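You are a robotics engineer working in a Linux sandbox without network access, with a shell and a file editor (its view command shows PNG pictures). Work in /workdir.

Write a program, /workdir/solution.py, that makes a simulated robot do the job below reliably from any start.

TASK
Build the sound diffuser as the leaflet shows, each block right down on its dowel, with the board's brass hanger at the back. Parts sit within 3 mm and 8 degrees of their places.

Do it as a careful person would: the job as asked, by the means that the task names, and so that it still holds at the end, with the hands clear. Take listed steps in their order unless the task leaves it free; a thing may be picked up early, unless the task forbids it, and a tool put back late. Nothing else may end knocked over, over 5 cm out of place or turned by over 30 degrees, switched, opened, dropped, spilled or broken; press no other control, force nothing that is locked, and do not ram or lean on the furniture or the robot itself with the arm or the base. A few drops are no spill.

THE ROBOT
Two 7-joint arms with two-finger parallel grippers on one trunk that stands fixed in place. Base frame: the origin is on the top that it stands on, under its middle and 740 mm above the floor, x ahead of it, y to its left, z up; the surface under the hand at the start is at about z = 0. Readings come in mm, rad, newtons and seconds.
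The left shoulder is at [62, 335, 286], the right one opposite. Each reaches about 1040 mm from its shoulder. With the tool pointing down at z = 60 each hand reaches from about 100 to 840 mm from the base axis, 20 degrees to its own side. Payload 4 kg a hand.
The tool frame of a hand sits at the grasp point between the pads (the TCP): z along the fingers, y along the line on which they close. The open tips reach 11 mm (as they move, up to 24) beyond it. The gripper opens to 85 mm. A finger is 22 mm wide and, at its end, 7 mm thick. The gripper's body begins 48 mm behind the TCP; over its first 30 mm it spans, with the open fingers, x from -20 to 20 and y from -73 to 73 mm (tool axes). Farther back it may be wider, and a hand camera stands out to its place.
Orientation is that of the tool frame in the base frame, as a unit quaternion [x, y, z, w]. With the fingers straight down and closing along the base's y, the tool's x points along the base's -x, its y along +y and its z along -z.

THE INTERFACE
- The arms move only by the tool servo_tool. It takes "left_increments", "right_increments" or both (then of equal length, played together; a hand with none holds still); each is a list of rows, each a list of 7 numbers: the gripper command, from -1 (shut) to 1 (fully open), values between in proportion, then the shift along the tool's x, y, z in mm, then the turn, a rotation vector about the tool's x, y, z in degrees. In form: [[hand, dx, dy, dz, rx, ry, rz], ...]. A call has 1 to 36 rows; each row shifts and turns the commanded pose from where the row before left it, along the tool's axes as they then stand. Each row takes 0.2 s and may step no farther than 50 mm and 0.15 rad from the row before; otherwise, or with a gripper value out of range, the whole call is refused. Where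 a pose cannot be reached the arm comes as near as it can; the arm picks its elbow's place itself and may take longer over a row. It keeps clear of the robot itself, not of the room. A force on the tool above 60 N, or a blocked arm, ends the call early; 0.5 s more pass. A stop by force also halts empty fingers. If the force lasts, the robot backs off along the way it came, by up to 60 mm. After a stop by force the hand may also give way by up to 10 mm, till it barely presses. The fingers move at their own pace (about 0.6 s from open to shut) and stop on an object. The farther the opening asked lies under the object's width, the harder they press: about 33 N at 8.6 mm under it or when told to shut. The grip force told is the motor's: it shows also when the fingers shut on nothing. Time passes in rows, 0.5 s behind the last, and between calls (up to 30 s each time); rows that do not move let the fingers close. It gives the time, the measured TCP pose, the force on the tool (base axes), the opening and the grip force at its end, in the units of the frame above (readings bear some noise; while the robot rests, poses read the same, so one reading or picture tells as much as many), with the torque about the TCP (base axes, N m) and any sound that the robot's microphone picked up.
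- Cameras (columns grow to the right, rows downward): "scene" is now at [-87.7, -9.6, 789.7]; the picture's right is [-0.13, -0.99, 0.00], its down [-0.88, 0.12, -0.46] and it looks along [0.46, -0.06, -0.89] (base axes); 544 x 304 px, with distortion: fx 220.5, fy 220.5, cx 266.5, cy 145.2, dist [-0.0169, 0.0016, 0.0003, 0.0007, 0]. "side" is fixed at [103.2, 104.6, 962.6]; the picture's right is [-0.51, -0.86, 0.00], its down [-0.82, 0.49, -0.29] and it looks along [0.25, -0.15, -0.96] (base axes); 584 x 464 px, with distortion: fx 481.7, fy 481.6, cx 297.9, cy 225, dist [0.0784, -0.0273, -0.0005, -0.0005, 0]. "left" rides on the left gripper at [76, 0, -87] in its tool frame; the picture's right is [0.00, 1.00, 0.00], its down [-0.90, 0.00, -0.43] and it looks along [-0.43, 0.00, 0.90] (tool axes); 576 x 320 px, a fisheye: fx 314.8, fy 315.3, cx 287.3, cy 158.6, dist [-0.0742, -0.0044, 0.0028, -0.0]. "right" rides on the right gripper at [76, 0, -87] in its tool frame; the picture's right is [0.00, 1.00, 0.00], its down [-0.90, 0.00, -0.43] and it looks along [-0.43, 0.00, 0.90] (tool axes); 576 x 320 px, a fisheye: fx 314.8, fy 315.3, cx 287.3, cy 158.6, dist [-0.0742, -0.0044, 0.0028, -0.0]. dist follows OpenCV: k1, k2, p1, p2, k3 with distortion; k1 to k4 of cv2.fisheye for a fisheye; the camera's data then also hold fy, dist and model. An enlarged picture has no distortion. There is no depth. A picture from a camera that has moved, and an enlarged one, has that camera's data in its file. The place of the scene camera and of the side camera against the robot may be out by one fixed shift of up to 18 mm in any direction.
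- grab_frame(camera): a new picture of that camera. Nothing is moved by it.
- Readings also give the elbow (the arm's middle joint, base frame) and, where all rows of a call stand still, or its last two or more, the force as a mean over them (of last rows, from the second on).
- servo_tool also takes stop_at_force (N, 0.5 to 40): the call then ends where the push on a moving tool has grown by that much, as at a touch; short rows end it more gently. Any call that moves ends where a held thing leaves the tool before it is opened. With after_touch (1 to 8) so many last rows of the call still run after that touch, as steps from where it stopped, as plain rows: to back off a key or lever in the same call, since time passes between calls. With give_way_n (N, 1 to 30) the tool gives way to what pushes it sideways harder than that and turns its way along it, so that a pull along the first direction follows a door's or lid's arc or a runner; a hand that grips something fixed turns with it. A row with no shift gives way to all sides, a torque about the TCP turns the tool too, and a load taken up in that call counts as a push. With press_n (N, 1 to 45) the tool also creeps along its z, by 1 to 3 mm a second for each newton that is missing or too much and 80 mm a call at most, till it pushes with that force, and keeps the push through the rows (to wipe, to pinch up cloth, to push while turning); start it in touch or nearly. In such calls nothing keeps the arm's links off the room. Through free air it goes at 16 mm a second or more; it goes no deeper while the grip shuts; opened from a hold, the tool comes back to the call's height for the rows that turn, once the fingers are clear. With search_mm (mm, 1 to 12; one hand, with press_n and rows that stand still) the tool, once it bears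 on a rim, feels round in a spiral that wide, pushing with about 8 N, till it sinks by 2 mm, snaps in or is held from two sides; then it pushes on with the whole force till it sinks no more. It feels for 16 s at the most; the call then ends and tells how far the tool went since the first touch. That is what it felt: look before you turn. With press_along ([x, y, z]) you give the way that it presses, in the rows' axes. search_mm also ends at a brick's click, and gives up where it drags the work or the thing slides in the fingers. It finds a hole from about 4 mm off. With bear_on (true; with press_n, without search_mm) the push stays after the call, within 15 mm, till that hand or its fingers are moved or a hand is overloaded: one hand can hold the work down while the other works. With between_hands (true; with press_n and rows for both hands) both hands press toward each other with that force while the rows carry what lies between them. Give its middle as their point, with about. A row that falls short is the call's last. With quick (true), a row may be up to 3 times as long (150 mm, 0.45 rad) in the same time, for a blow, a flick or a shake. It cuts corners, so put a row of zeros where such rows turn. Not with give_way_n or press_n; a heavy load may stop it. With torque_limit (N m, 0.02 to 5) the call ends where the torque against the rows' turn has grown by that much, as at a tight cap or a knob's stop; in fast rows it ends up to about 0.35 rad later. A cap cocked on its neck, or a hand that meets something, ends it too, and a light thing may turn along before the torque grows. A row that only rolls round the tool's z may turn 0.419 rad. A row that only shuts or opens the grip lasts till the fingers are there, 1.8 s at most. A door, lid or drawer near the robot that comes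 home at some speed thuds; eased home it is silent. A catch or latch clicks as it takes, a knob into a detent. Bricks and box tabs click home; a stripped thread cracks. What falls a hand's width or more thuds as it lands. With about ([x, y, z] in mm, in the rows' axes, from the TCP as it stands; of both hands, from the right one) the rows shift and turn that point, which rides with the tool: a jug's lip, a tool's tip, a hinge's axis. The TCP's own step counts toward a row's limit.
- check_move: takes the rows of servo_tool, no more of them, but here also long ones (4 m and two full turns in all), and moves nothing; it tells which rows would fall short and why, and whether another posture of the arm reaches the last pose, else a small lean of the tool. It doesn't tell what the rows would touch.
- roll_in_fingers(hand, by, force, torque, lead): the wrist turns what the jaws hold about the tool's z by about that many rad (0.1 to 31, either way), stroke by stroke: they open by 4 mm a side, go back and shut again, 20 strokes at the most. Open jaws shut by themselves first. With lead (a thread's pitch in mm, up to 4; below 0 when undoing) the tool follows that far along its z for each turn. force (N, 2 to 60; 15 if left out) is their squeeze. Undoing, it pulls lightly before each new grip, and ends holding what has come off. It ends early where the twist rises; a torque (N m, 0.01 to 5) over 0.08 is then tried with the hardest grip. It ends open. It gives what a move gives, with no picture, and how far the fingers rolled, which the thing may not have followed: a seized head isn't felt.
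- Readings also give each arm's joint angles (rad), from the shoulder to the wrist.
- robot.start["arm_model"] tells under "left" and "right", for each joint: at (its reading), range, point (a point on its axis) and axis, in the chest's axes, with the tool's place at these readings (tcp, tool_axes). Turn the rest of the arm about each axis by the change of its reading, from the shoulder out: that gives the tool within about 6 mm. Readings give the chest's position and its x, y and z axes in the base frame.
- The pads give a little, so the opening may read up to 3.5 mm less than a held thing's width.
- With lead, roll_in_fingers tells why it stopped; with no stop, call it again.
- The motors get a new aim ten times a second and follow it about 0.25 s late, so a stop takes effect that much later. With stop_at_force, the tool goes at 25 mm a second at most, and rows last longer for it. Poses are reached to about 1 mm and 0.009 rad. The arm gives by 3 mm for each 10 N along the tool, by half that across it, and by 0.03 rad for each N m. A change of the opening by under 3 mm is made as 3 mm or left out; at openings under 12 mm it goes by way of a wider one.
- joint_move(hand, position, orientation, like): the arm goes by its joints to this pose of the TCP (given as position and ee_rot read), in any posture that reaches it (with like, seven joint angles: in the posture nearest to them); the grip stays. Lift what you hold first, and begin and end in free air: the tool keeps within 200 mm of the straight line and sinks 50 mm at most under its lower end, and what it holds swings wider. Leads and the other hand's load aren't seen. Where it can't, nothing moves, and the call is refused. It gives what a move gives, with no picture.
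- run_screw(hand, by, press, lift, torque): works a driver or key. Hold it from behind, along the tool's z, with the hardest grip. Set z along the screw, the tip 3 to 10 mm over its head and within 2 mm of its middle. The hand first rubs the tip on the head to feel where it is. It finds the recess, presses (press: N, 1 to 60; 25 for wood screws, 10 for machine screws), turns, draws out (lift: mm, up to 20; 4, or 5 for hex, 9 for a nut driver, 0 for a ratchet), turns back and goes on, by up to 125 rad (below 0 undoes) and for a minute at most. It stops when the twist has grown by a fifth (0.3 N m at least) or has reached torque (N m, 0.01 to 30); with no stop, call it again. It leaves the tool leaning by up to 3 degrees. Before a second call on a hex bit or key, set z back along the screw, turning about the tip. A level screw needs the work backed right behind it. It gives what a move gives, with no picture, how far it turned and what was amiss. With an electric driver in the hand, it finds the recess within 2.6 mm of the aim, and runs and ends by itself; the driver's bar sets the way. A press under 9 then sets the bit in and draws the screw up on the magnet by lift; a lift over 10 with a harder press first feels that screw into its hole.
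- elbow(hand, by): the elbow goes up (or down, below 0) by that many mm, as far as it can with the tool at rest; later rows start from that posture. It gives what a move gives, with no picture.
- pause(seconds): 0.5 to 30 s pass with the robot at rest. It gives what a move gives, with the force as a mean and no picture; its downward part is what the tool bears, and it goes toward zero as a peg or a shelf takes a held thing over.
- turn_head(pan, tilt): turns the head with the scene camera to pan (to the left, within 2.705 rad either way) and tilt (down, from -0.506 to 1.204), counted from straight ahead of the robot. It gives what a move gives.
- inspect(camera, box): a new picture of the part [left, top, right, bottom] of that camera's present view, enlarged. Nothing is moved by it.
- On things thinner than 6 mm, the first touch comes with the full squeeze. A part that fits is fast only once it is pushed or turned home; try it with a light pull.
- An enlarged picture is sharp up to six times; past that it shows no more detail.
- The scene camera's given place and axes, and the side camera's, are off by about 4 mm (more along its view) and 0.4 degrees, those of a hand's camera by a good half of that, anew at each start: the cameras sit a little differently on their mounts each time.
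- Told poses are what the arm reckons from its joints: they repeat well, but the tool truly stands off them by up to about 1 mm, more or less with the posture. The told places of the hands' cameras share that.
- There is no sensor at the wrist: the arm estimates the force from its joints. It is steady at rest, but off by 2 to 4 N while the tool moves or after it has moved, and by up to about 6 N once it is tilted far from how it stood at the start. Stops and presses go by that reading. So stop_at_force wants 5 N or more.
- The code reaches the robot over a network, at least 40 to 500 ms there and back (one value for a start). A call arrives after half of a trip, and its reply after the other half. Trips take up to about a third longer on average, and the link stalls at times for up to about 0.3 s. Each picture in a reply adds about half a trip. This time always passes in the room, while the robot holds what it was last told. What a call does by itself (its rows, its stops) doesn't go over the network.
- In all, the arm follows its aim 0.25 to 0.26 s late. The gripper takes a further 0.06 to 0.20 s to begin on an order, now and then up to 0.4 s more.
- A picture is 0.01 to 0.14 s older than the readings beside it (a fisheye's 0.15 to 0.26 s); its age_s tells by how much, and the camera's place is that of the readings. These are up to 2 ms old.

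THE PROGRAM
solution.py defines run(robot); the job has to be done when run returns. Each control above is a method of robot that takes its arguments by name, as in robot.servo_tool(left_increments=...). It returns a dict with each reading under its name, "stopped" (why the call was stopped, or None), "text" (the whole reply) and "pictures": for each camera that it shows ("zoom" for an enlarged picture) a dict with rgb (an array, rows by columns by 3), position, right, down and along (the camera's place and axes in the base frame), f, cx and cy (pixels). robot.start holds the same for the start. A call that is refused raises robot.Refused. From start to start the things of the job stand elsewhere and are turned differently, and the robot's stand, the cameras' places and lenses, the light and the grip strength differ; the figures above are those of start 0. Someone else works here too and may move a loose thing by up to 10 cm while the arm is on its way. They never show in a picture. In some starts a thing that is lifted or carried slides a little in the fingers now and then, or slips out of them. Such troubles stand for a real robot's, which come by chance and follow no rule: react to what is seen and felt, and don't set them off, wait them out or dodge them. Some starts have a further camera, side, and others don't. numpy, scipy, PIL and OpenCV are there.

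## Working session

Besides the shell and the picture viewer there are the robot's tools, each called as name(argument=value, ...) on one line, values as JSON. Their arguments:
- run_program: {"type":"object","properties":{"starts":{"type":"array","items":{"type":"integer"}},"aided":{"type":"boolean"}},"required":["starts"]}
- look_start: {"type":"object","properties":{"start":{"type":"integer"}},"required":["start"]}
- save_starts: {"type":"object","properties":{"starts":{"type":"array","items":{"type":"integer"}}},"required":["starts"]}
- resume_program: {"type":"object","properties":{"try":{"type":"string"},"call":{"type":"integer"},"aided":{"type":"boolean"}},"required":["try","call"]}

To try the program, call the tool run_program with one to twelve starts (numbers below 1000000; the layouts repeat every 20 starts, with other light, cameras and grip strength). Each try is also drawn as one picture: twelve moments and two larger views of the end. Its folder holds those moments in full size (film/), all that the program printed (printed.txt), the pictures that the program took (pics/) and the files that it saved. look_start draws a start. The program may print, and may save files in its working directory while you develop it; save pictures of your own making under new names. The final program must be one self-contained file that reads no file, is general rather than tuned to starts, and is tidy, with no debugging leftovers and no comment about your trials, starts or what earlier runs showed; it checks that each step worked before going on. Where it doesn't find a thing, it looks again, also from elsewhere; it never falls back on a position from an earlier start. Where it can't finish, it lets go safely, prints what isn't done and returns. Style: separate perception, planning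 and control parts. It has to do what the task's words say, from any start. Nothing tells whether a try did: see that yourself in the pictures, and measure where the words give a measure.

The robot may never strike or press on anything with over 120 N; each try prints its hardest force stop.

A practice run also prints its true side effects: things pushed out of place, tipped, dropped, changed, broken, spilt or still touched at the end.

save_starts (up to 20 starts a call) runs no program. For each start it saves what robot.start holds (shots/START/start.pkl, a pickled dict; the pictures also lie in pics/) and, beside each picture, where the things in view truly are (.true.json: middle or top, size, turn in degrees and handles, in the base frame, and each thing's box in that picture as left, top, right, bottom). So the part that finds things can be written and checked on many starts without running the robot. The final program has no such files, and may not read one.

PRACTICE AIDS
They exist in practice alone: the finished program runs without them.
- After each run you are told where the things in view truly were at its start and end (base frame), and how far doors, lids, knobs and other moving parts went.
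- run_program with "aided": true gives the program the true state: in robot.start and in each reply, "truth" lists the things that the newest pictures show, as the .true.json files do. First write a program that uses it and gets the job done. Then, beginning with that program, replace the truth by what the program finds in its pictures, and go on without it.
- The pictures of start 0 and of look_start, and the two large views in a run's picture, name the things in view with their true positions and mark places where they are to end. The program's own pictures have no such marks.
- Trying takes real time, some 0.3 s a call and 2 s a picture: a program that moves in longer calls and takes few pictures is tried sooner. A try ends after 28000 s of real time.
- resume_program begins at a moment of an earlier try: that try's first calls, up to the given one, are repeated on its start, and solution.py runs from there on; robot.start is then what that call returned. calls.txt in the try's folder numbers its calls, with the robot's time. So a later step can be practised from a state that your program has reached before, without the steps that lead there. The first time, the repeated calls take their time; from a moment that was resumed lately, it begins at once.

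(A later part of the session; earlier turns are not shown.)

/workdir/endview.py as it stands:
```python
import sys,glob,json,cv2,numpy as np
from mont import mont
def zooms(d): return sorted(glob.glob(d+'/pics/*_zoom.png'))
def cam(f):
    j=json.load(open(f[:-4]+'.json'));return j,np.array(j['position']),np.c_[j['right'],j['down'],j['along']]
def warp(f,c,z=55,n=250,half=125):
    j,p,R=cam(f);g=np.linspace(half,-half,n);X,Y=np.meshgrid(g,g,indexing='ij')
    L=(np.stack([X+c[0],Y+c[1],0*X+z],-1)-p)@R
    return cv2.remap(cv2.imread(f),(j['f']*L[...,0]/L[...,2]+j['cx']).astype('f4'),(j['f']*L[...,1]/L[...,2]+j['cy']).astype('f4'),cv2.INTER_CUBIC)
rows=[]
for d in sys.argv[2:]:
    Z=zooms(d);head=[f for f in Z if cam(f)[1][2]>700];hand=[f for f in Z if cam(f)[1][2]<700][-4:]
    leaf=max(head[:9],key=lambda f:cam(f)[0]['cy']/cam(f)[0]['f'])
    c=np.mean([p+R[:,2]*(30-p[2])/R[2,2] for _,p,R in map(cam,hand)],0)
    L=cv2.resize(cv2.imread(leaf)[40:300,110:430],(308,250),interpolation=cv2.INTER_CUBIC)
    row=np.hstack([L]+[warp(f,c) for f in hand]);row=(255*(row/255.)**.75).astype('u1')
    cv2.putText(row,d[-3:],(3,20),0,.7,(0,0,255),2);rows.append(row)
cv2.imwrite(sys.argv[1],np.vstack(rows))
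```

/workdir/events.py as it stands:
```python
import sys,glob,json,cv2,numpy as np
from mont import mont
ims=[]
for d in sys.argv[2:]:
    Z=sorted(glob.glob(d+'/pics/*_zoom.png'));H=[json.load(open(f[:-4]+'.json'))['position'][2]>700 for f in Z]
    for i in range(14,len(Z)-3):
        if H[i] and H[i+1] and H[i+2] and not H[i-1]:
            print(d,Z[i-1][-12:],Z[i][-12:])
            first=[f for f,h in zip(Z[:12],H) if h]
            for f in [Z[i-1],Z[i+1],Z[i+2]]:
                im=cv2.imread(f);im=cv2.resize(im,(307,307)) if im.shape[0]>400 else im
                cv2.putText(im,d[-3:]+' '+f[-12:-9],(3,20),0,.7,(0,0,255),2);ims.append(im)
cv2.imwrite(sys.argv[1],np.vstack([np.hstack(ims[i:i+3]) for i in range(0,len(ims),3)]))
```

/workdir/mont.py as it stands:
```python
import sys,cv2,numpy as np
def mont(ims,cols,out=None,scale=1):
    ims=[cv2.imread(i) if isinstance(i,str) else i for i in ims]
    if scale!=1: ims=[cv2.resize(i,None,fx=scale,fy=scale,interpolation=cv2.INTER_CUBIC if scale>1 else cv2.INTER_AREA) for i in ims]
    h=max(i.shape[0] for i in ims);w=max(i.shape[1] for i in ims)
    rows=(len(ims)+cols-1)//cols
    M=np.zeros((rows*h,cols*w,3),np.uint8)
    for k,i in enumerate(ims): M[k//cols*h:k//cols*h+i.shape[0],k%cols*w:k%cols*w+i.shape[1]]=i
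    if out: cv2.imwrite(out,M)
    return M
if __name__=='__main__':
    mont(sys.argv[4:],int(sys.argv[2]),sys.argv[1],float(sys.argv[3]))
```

```bash
cd /workdir; cp solution.py solution_019.py; cp -r src src_019; python endview.py v/end_d.png runs/019_start14[4-7]; python endview.py v/end_e.png runs/019_start14[89] runs/019_start15[01];python endview.py v/end_f.png runs/019_start164 runs/019_start183 runs/019_start207 runs/019_start222; python events.py v/ev2.png runs/019_start145 runs/019_start149 runs/019_start183
```

```text
runs/019_start145 090_zoom.png 097_zoom.png
runs/019_start149 058_zoom.png 066_zoom.png
runs/019_start183 147_zoom.png 152_zoom.png
```

View /workdir/v/end_d.png

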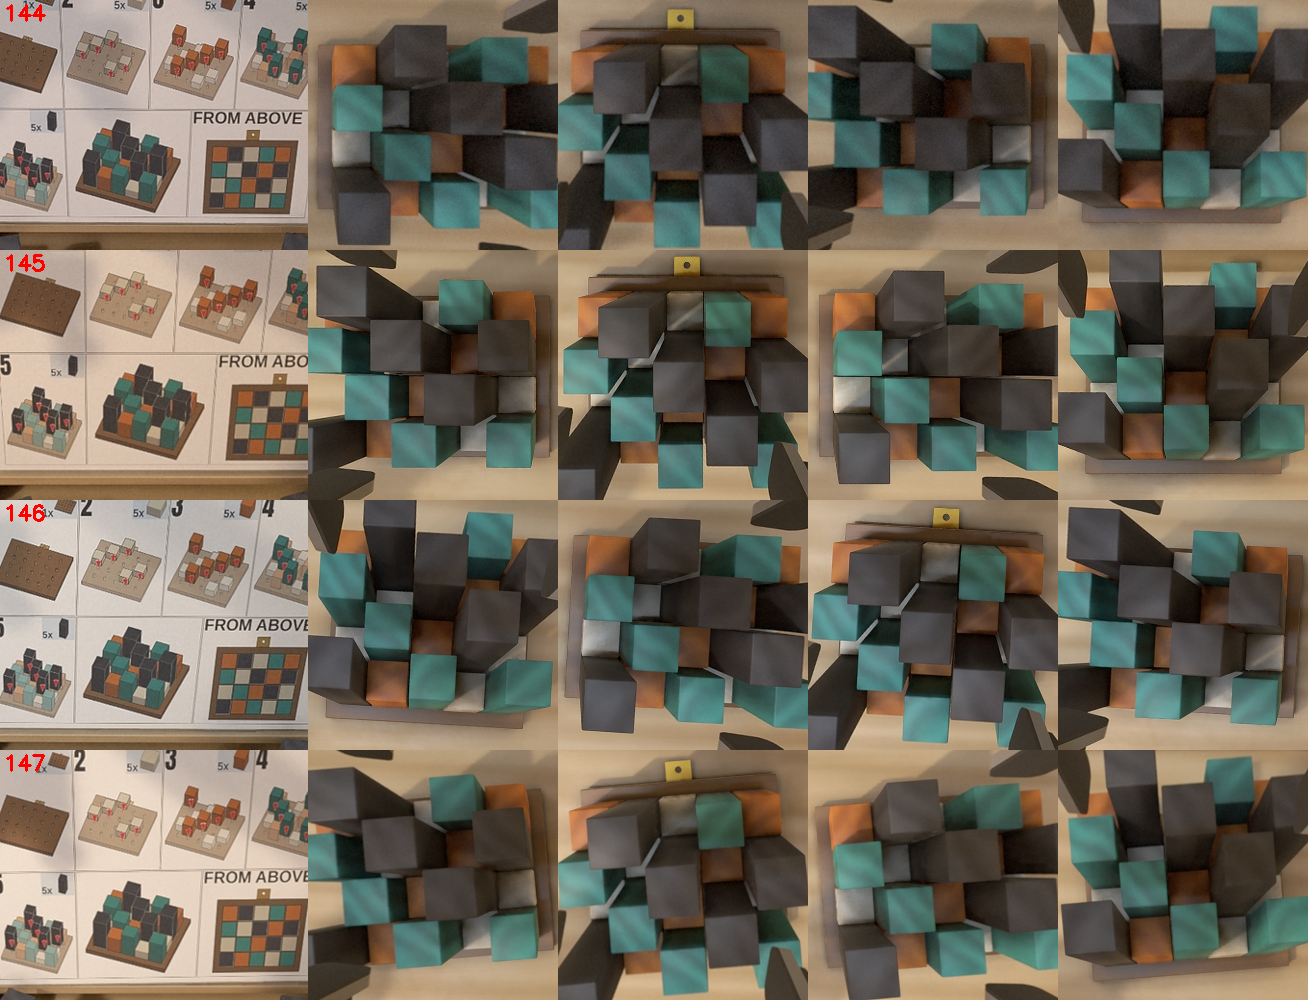

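View /workdir/v/end_e.png

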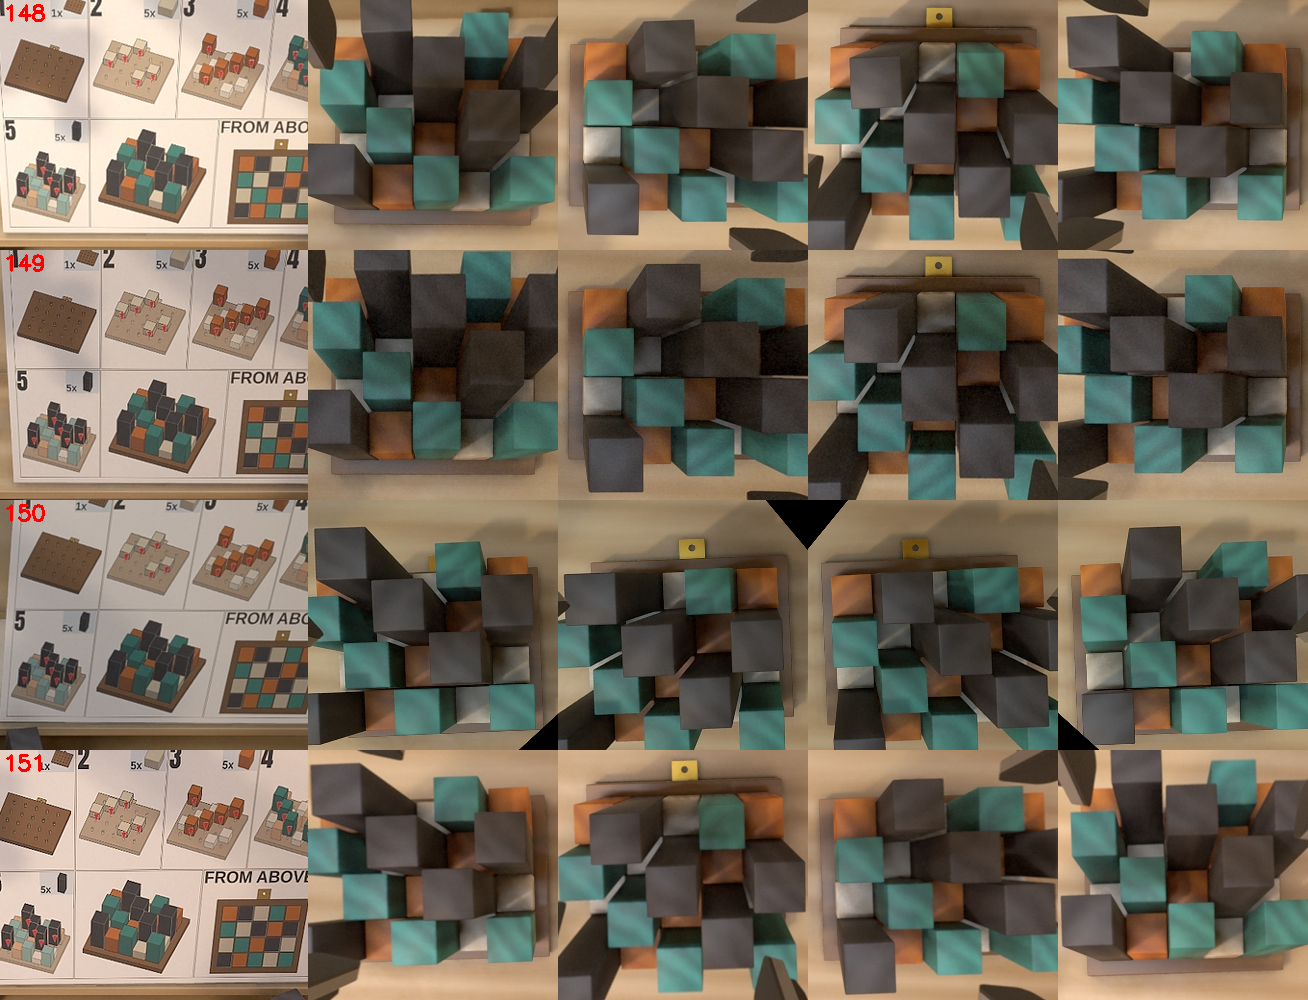

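View /workdir/v/end_f.png

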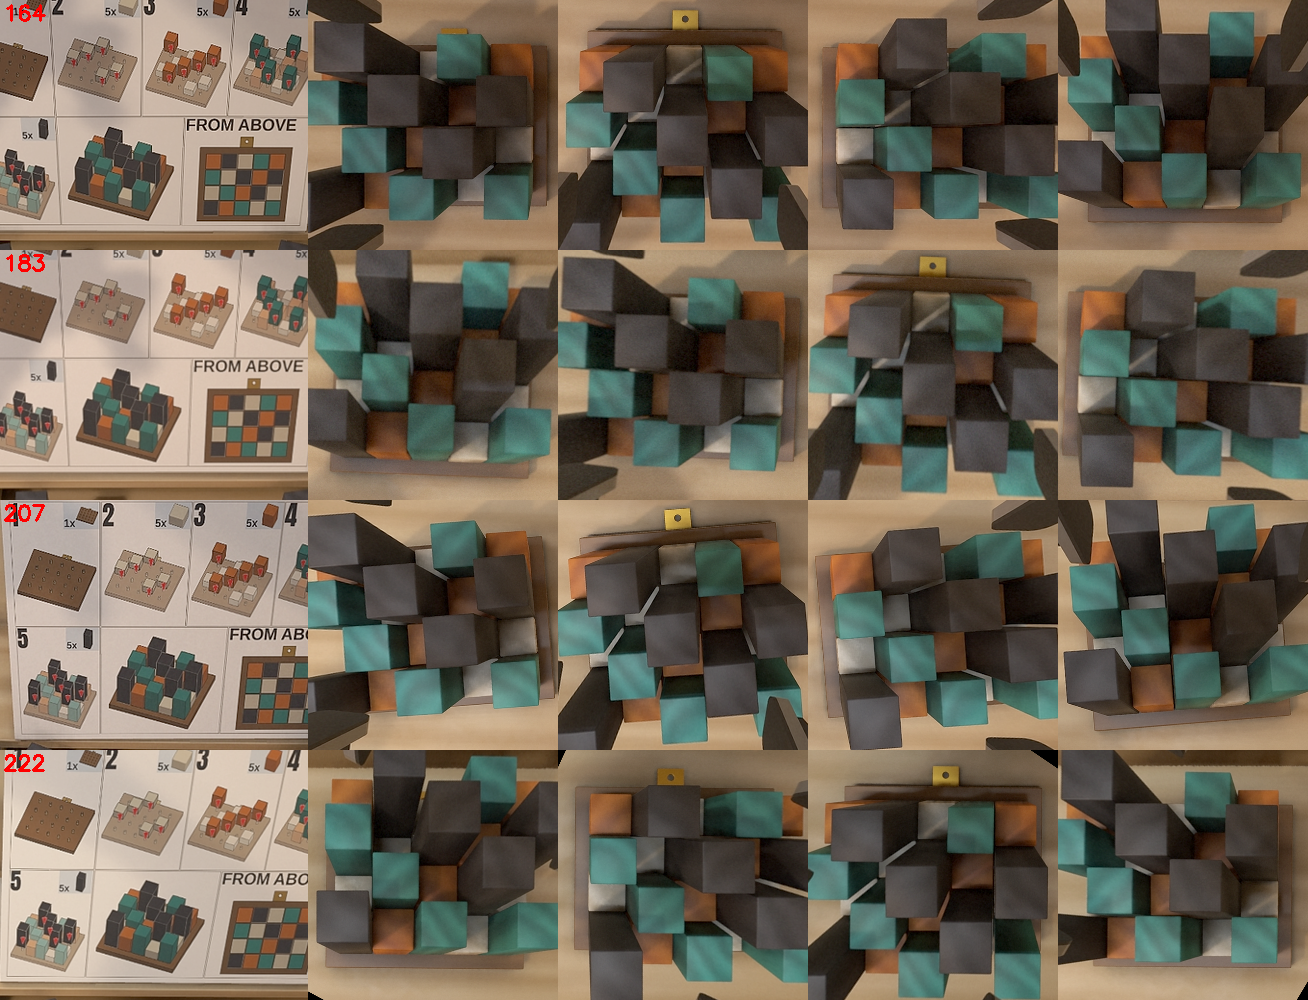

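View /workdir/v/ev2.png

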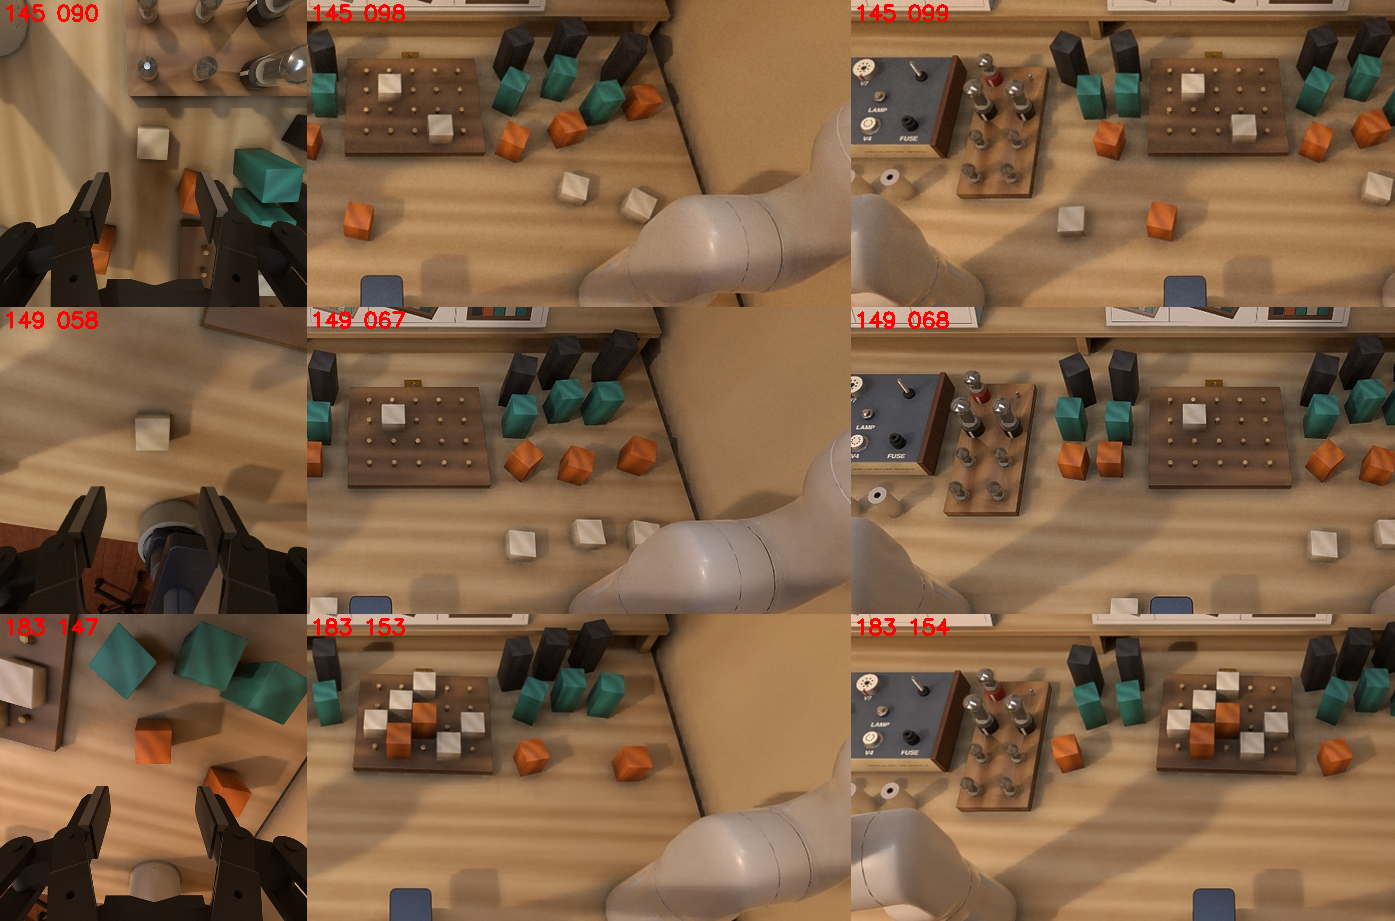

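```bash
cd /workdir && cmp solution.py runs/019_start222/solution.py && cmp solution.py runs/018_start132/solution.py && echo "same as tested"; grep -n -E "^import|^from" solution.py; grep -n -E "truth|pickle|imwrite|imread|np\.load|np\.save|[^._a-z]open\(|sleep|TODO|XXX|debug" solution.py; grep -n "print(" solution.py; echo; grep -n -i -E "#.*|\"\"\".*" solution.py | grep -i -E "trial|\bstart|\bruns?\b|earlier|practice|tuned|\btry\b|tries"; sed -n 1,75p solution.py
```

```text
same as tested
5:from the shortest to the tallest. Each step is checked by touch and by sight; after a setback it
12:import copy
13:import functools
14:import itertools
15:from collections import Counter
16:from dataclasses import dataclass, replace
18:import cv2
19:import numpy as np
20:from scipy import ndimage
21:from scipy.optimize import least_squares, linear_sum_assignment
22:from scipy.sparse.csgraph import dijkstra
23:from scipy.spatial.distance import cdist
24:from scipy.spatial.transform import Rotation
1913:    def open(self, width):
2365:                print(f"Looking again: {setback}.")
2420:                print(f"The block could not be set down: {setback}.")
2429:            print(f"The hands could not be taken clear: {setback}.")
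2430:        print(f"The diffuser is not finished: {reason}.")
2433:                print(f"Not fitted: the {kind} block in row {row + 1} from the hanger, column {column + 1}.")
2443:        print("The diffuser is built.")

155:        """A bar from start to end, with its own x as near to the frame's x as it can be."""
303:        """The arm without its fingers, as (start, end, radius)."""
1848:        """Runs a control that moves the robot; gives why it was stopped, if it was."""
2131:        """Puts the held block on its dowel; where it catches, measures again and tries round about."""
2334:    """Takes the leaflet's steps in their order, and starts afresh from what is seen after a setback."""
"""Builds the sound diffuser that the leaflet shows.

The robot reads the pattern from the leaflet, finds the board and the blocks by fitting their
outlines to its pictures, turns the board's hanger to the back if need be, and seats the blocks
from the shortest to the tallest. Each step is checked by touch and by sight; after a setback it
looks again and plans anew from what it then finds.

The file has five parts: geometry, perception, planning, control and the job itself.
Lengths are in mm and angles in rad, in the robot's base frame unless a name says otherwise.
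A pose is a 4 x 4 matrix.
"""
import copy
import functools
import itertools
from collections import Counter
from dataclasses import dataclass, replace

import cv2
import numpy as np
from scipy import ndimage
from scipy.optimize import least_squares, linear_sum_assignment
from scipy.sparse.csgraph import dijkstra
from scipy.spatial.distance import cdist
from scipy.spatial.transform import Rotation

# ======================================================================================
# Geometry
# ======================================================================================

KINDS = ("cream", "orange", "teal", "black")            # in the order of the leaflet's steps
HEIGHT = dict(zip(KINDS, (30.0, 55.0, 80.0, 105.0)))
WIDTH = 38.0

# The board's frame lies on the table under its middle, with x toward the hanger.
BOARD_SIZE = np.array([190.0, 230.0, 18.0])
BOARD_TOP = BOARD_SIZE[2]
DOWEL_TOP = 31.0
DOWEL_RADIUS = 4.0
DOWEL_PITCH = 40.0
HANGER_X = 107.5
ROWS, COLUMNS = 4, 5
CELLS = [(row, column) for row in range(ROWS) for column in range(COLUMNS)]

CAMERA_PLACE = np.array([76.0, 0.0, -87.0])     # of a hand's camera, in the tool's frame
CAMERA_SLANT = 0.445                            # of its line of sight from the tool's z

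QUARTER = np.pi / 2
OTHER = {"left": "right", "right": "left"}


def wrap(angle, period=2 * np.pi):
    return (angle + period / 2) % period - period / 2


def unit(v):
    return v / np.maximum(np.linalg.norm(v, axis=-1, keepdims=True), 1e-9)


def shift(x=0.0, y=0.0, z=0.0):
    pose = np.eye(4)
    pose[:3, 3] = x, y, z
    return pose


def turn(axis, angle):
    i, j = {"x": (1, 2), "y": (2, 0), "z": (0, 1)}[axis]
    pose = np.eye(4)
    pose[i, i] = pose[j, j] = np.cos(angle)
    pose[j, i] = np.sin(angle)
    pose[i, j] = -pose[j, i]
    return pose


def make_pose(position, rotation):
    pose = shift(*position)
```

```bash
cd /workdir && for d in runs/018_* runs/019_*; do echo "$d slips=$(grep -c -E 'slipped|left the tool' $d/printed.txt) empty=$(grep -c 'did not close' $d/printed.txt) touch=$(grep -c 'met something' $d/printed.txt) other=$(grep -c 'do not stand' $d/printed.txt) $(tail -1 $d/printed.txt)"; done; for d in runs/015_*; do echo $d $(grep -c . $d/printed.txt) $(grep -E "is built|not finished" $d/printed.txt); done
```

```text
runs/018_start132 slips=0 empty=1 touch=0 other=0 The diffuser is built.
runs/018_start133 slips=0 empty=0 touch=0 other=0 The diffuser is built.
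runs/018_start134 slips=2 empty=1 touch=0 other=0 The diffuser is built.
runs/018_start135 slips=0 empty=1 touch=0 other=0 The diffuser is built.
runs/018_start136 slips=0 empty=0 touch=0 other=0 The diffuser is built.
runs/018_start137 slips=0 empty=0 touch=0 other=0 The diffuser is built.
runs/018_start138 slips=0 empty=0 touch=1 other=0 The diffuser is built.
runs/018_start139 slips=0 empty=0 touch=0 other=0 The diffuser is built.
runs/018_start140 slips=2 empty=0 touch=0 other=0 The diffuser is built.
runs/018_start141 slips=0 empty=0 touch=0 other=0 The diffuser is built.
runs/018_start142 slips=0 empty=0 touch=0 other=0 The diffuser is built.
runs/018_start143 slips=0 empty=0 touch=0 other=0 The diffuser is built.
runs/019_start144 slips=0 empty=0 touch=0 other=0 The diffuser is built.
runs/019_start145 slips=0 empty=1 touch=0 other=0 The diffuser is built.
runs/019_start146 slips=1 empty=0 touch=0 other=0 The diffuser is built.
runs/019_start147 slips=0 empty=0 touch=0 other=0 The diffuser is built.
runs/019_start148 slips=2 empty=1 touch=0 other=1 The diffuser is built.
runs/019_start149 slips=0 empty=1 touch=0 other=0 The diffuser is built.
runs/019_start150 slips=0 empty=0 touch=0 other=0 The diffuser is built.
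runs/019_start151 slips=0 empty=0 touch=0 other=0 The diffuser is built.
runs/019_start164 slips=2 empty=0 touch=0 other=0 The diffuser is built.
runs/019_start183 slips=0 empty=0 touch=1 other=0 The diffuser is built.
runs/019_start207 slips=0 empty=0 touch=0 other=0 The diffuser is built.
runs/019_start222 slips=2 empty=0 touch=0 other=0 The diffuser is built.
runs/015_start120 1 The diffuser is built.
runs/015_start121 2 The diffuser is built.
runs/015_start122 1 The diffuser is built.
runs/015_start123 24 The diffuser is not finished: no orange block is in reach.
runs/015_start124 1 The diffuser is built.
runs/015_start125 3 The diffuser is built.
runs/015_start126 4 The diffuser is built.
runs/015_start127 11 The diffuser is not finished: a cream block is missing.
runs/015_start128 3 The diffuser is built.
runs/015_start129 3 The diffuser is built.
runs/015_start130 5 The diffuser is built.
runs/015_start131 3 The diffuser is built.
```

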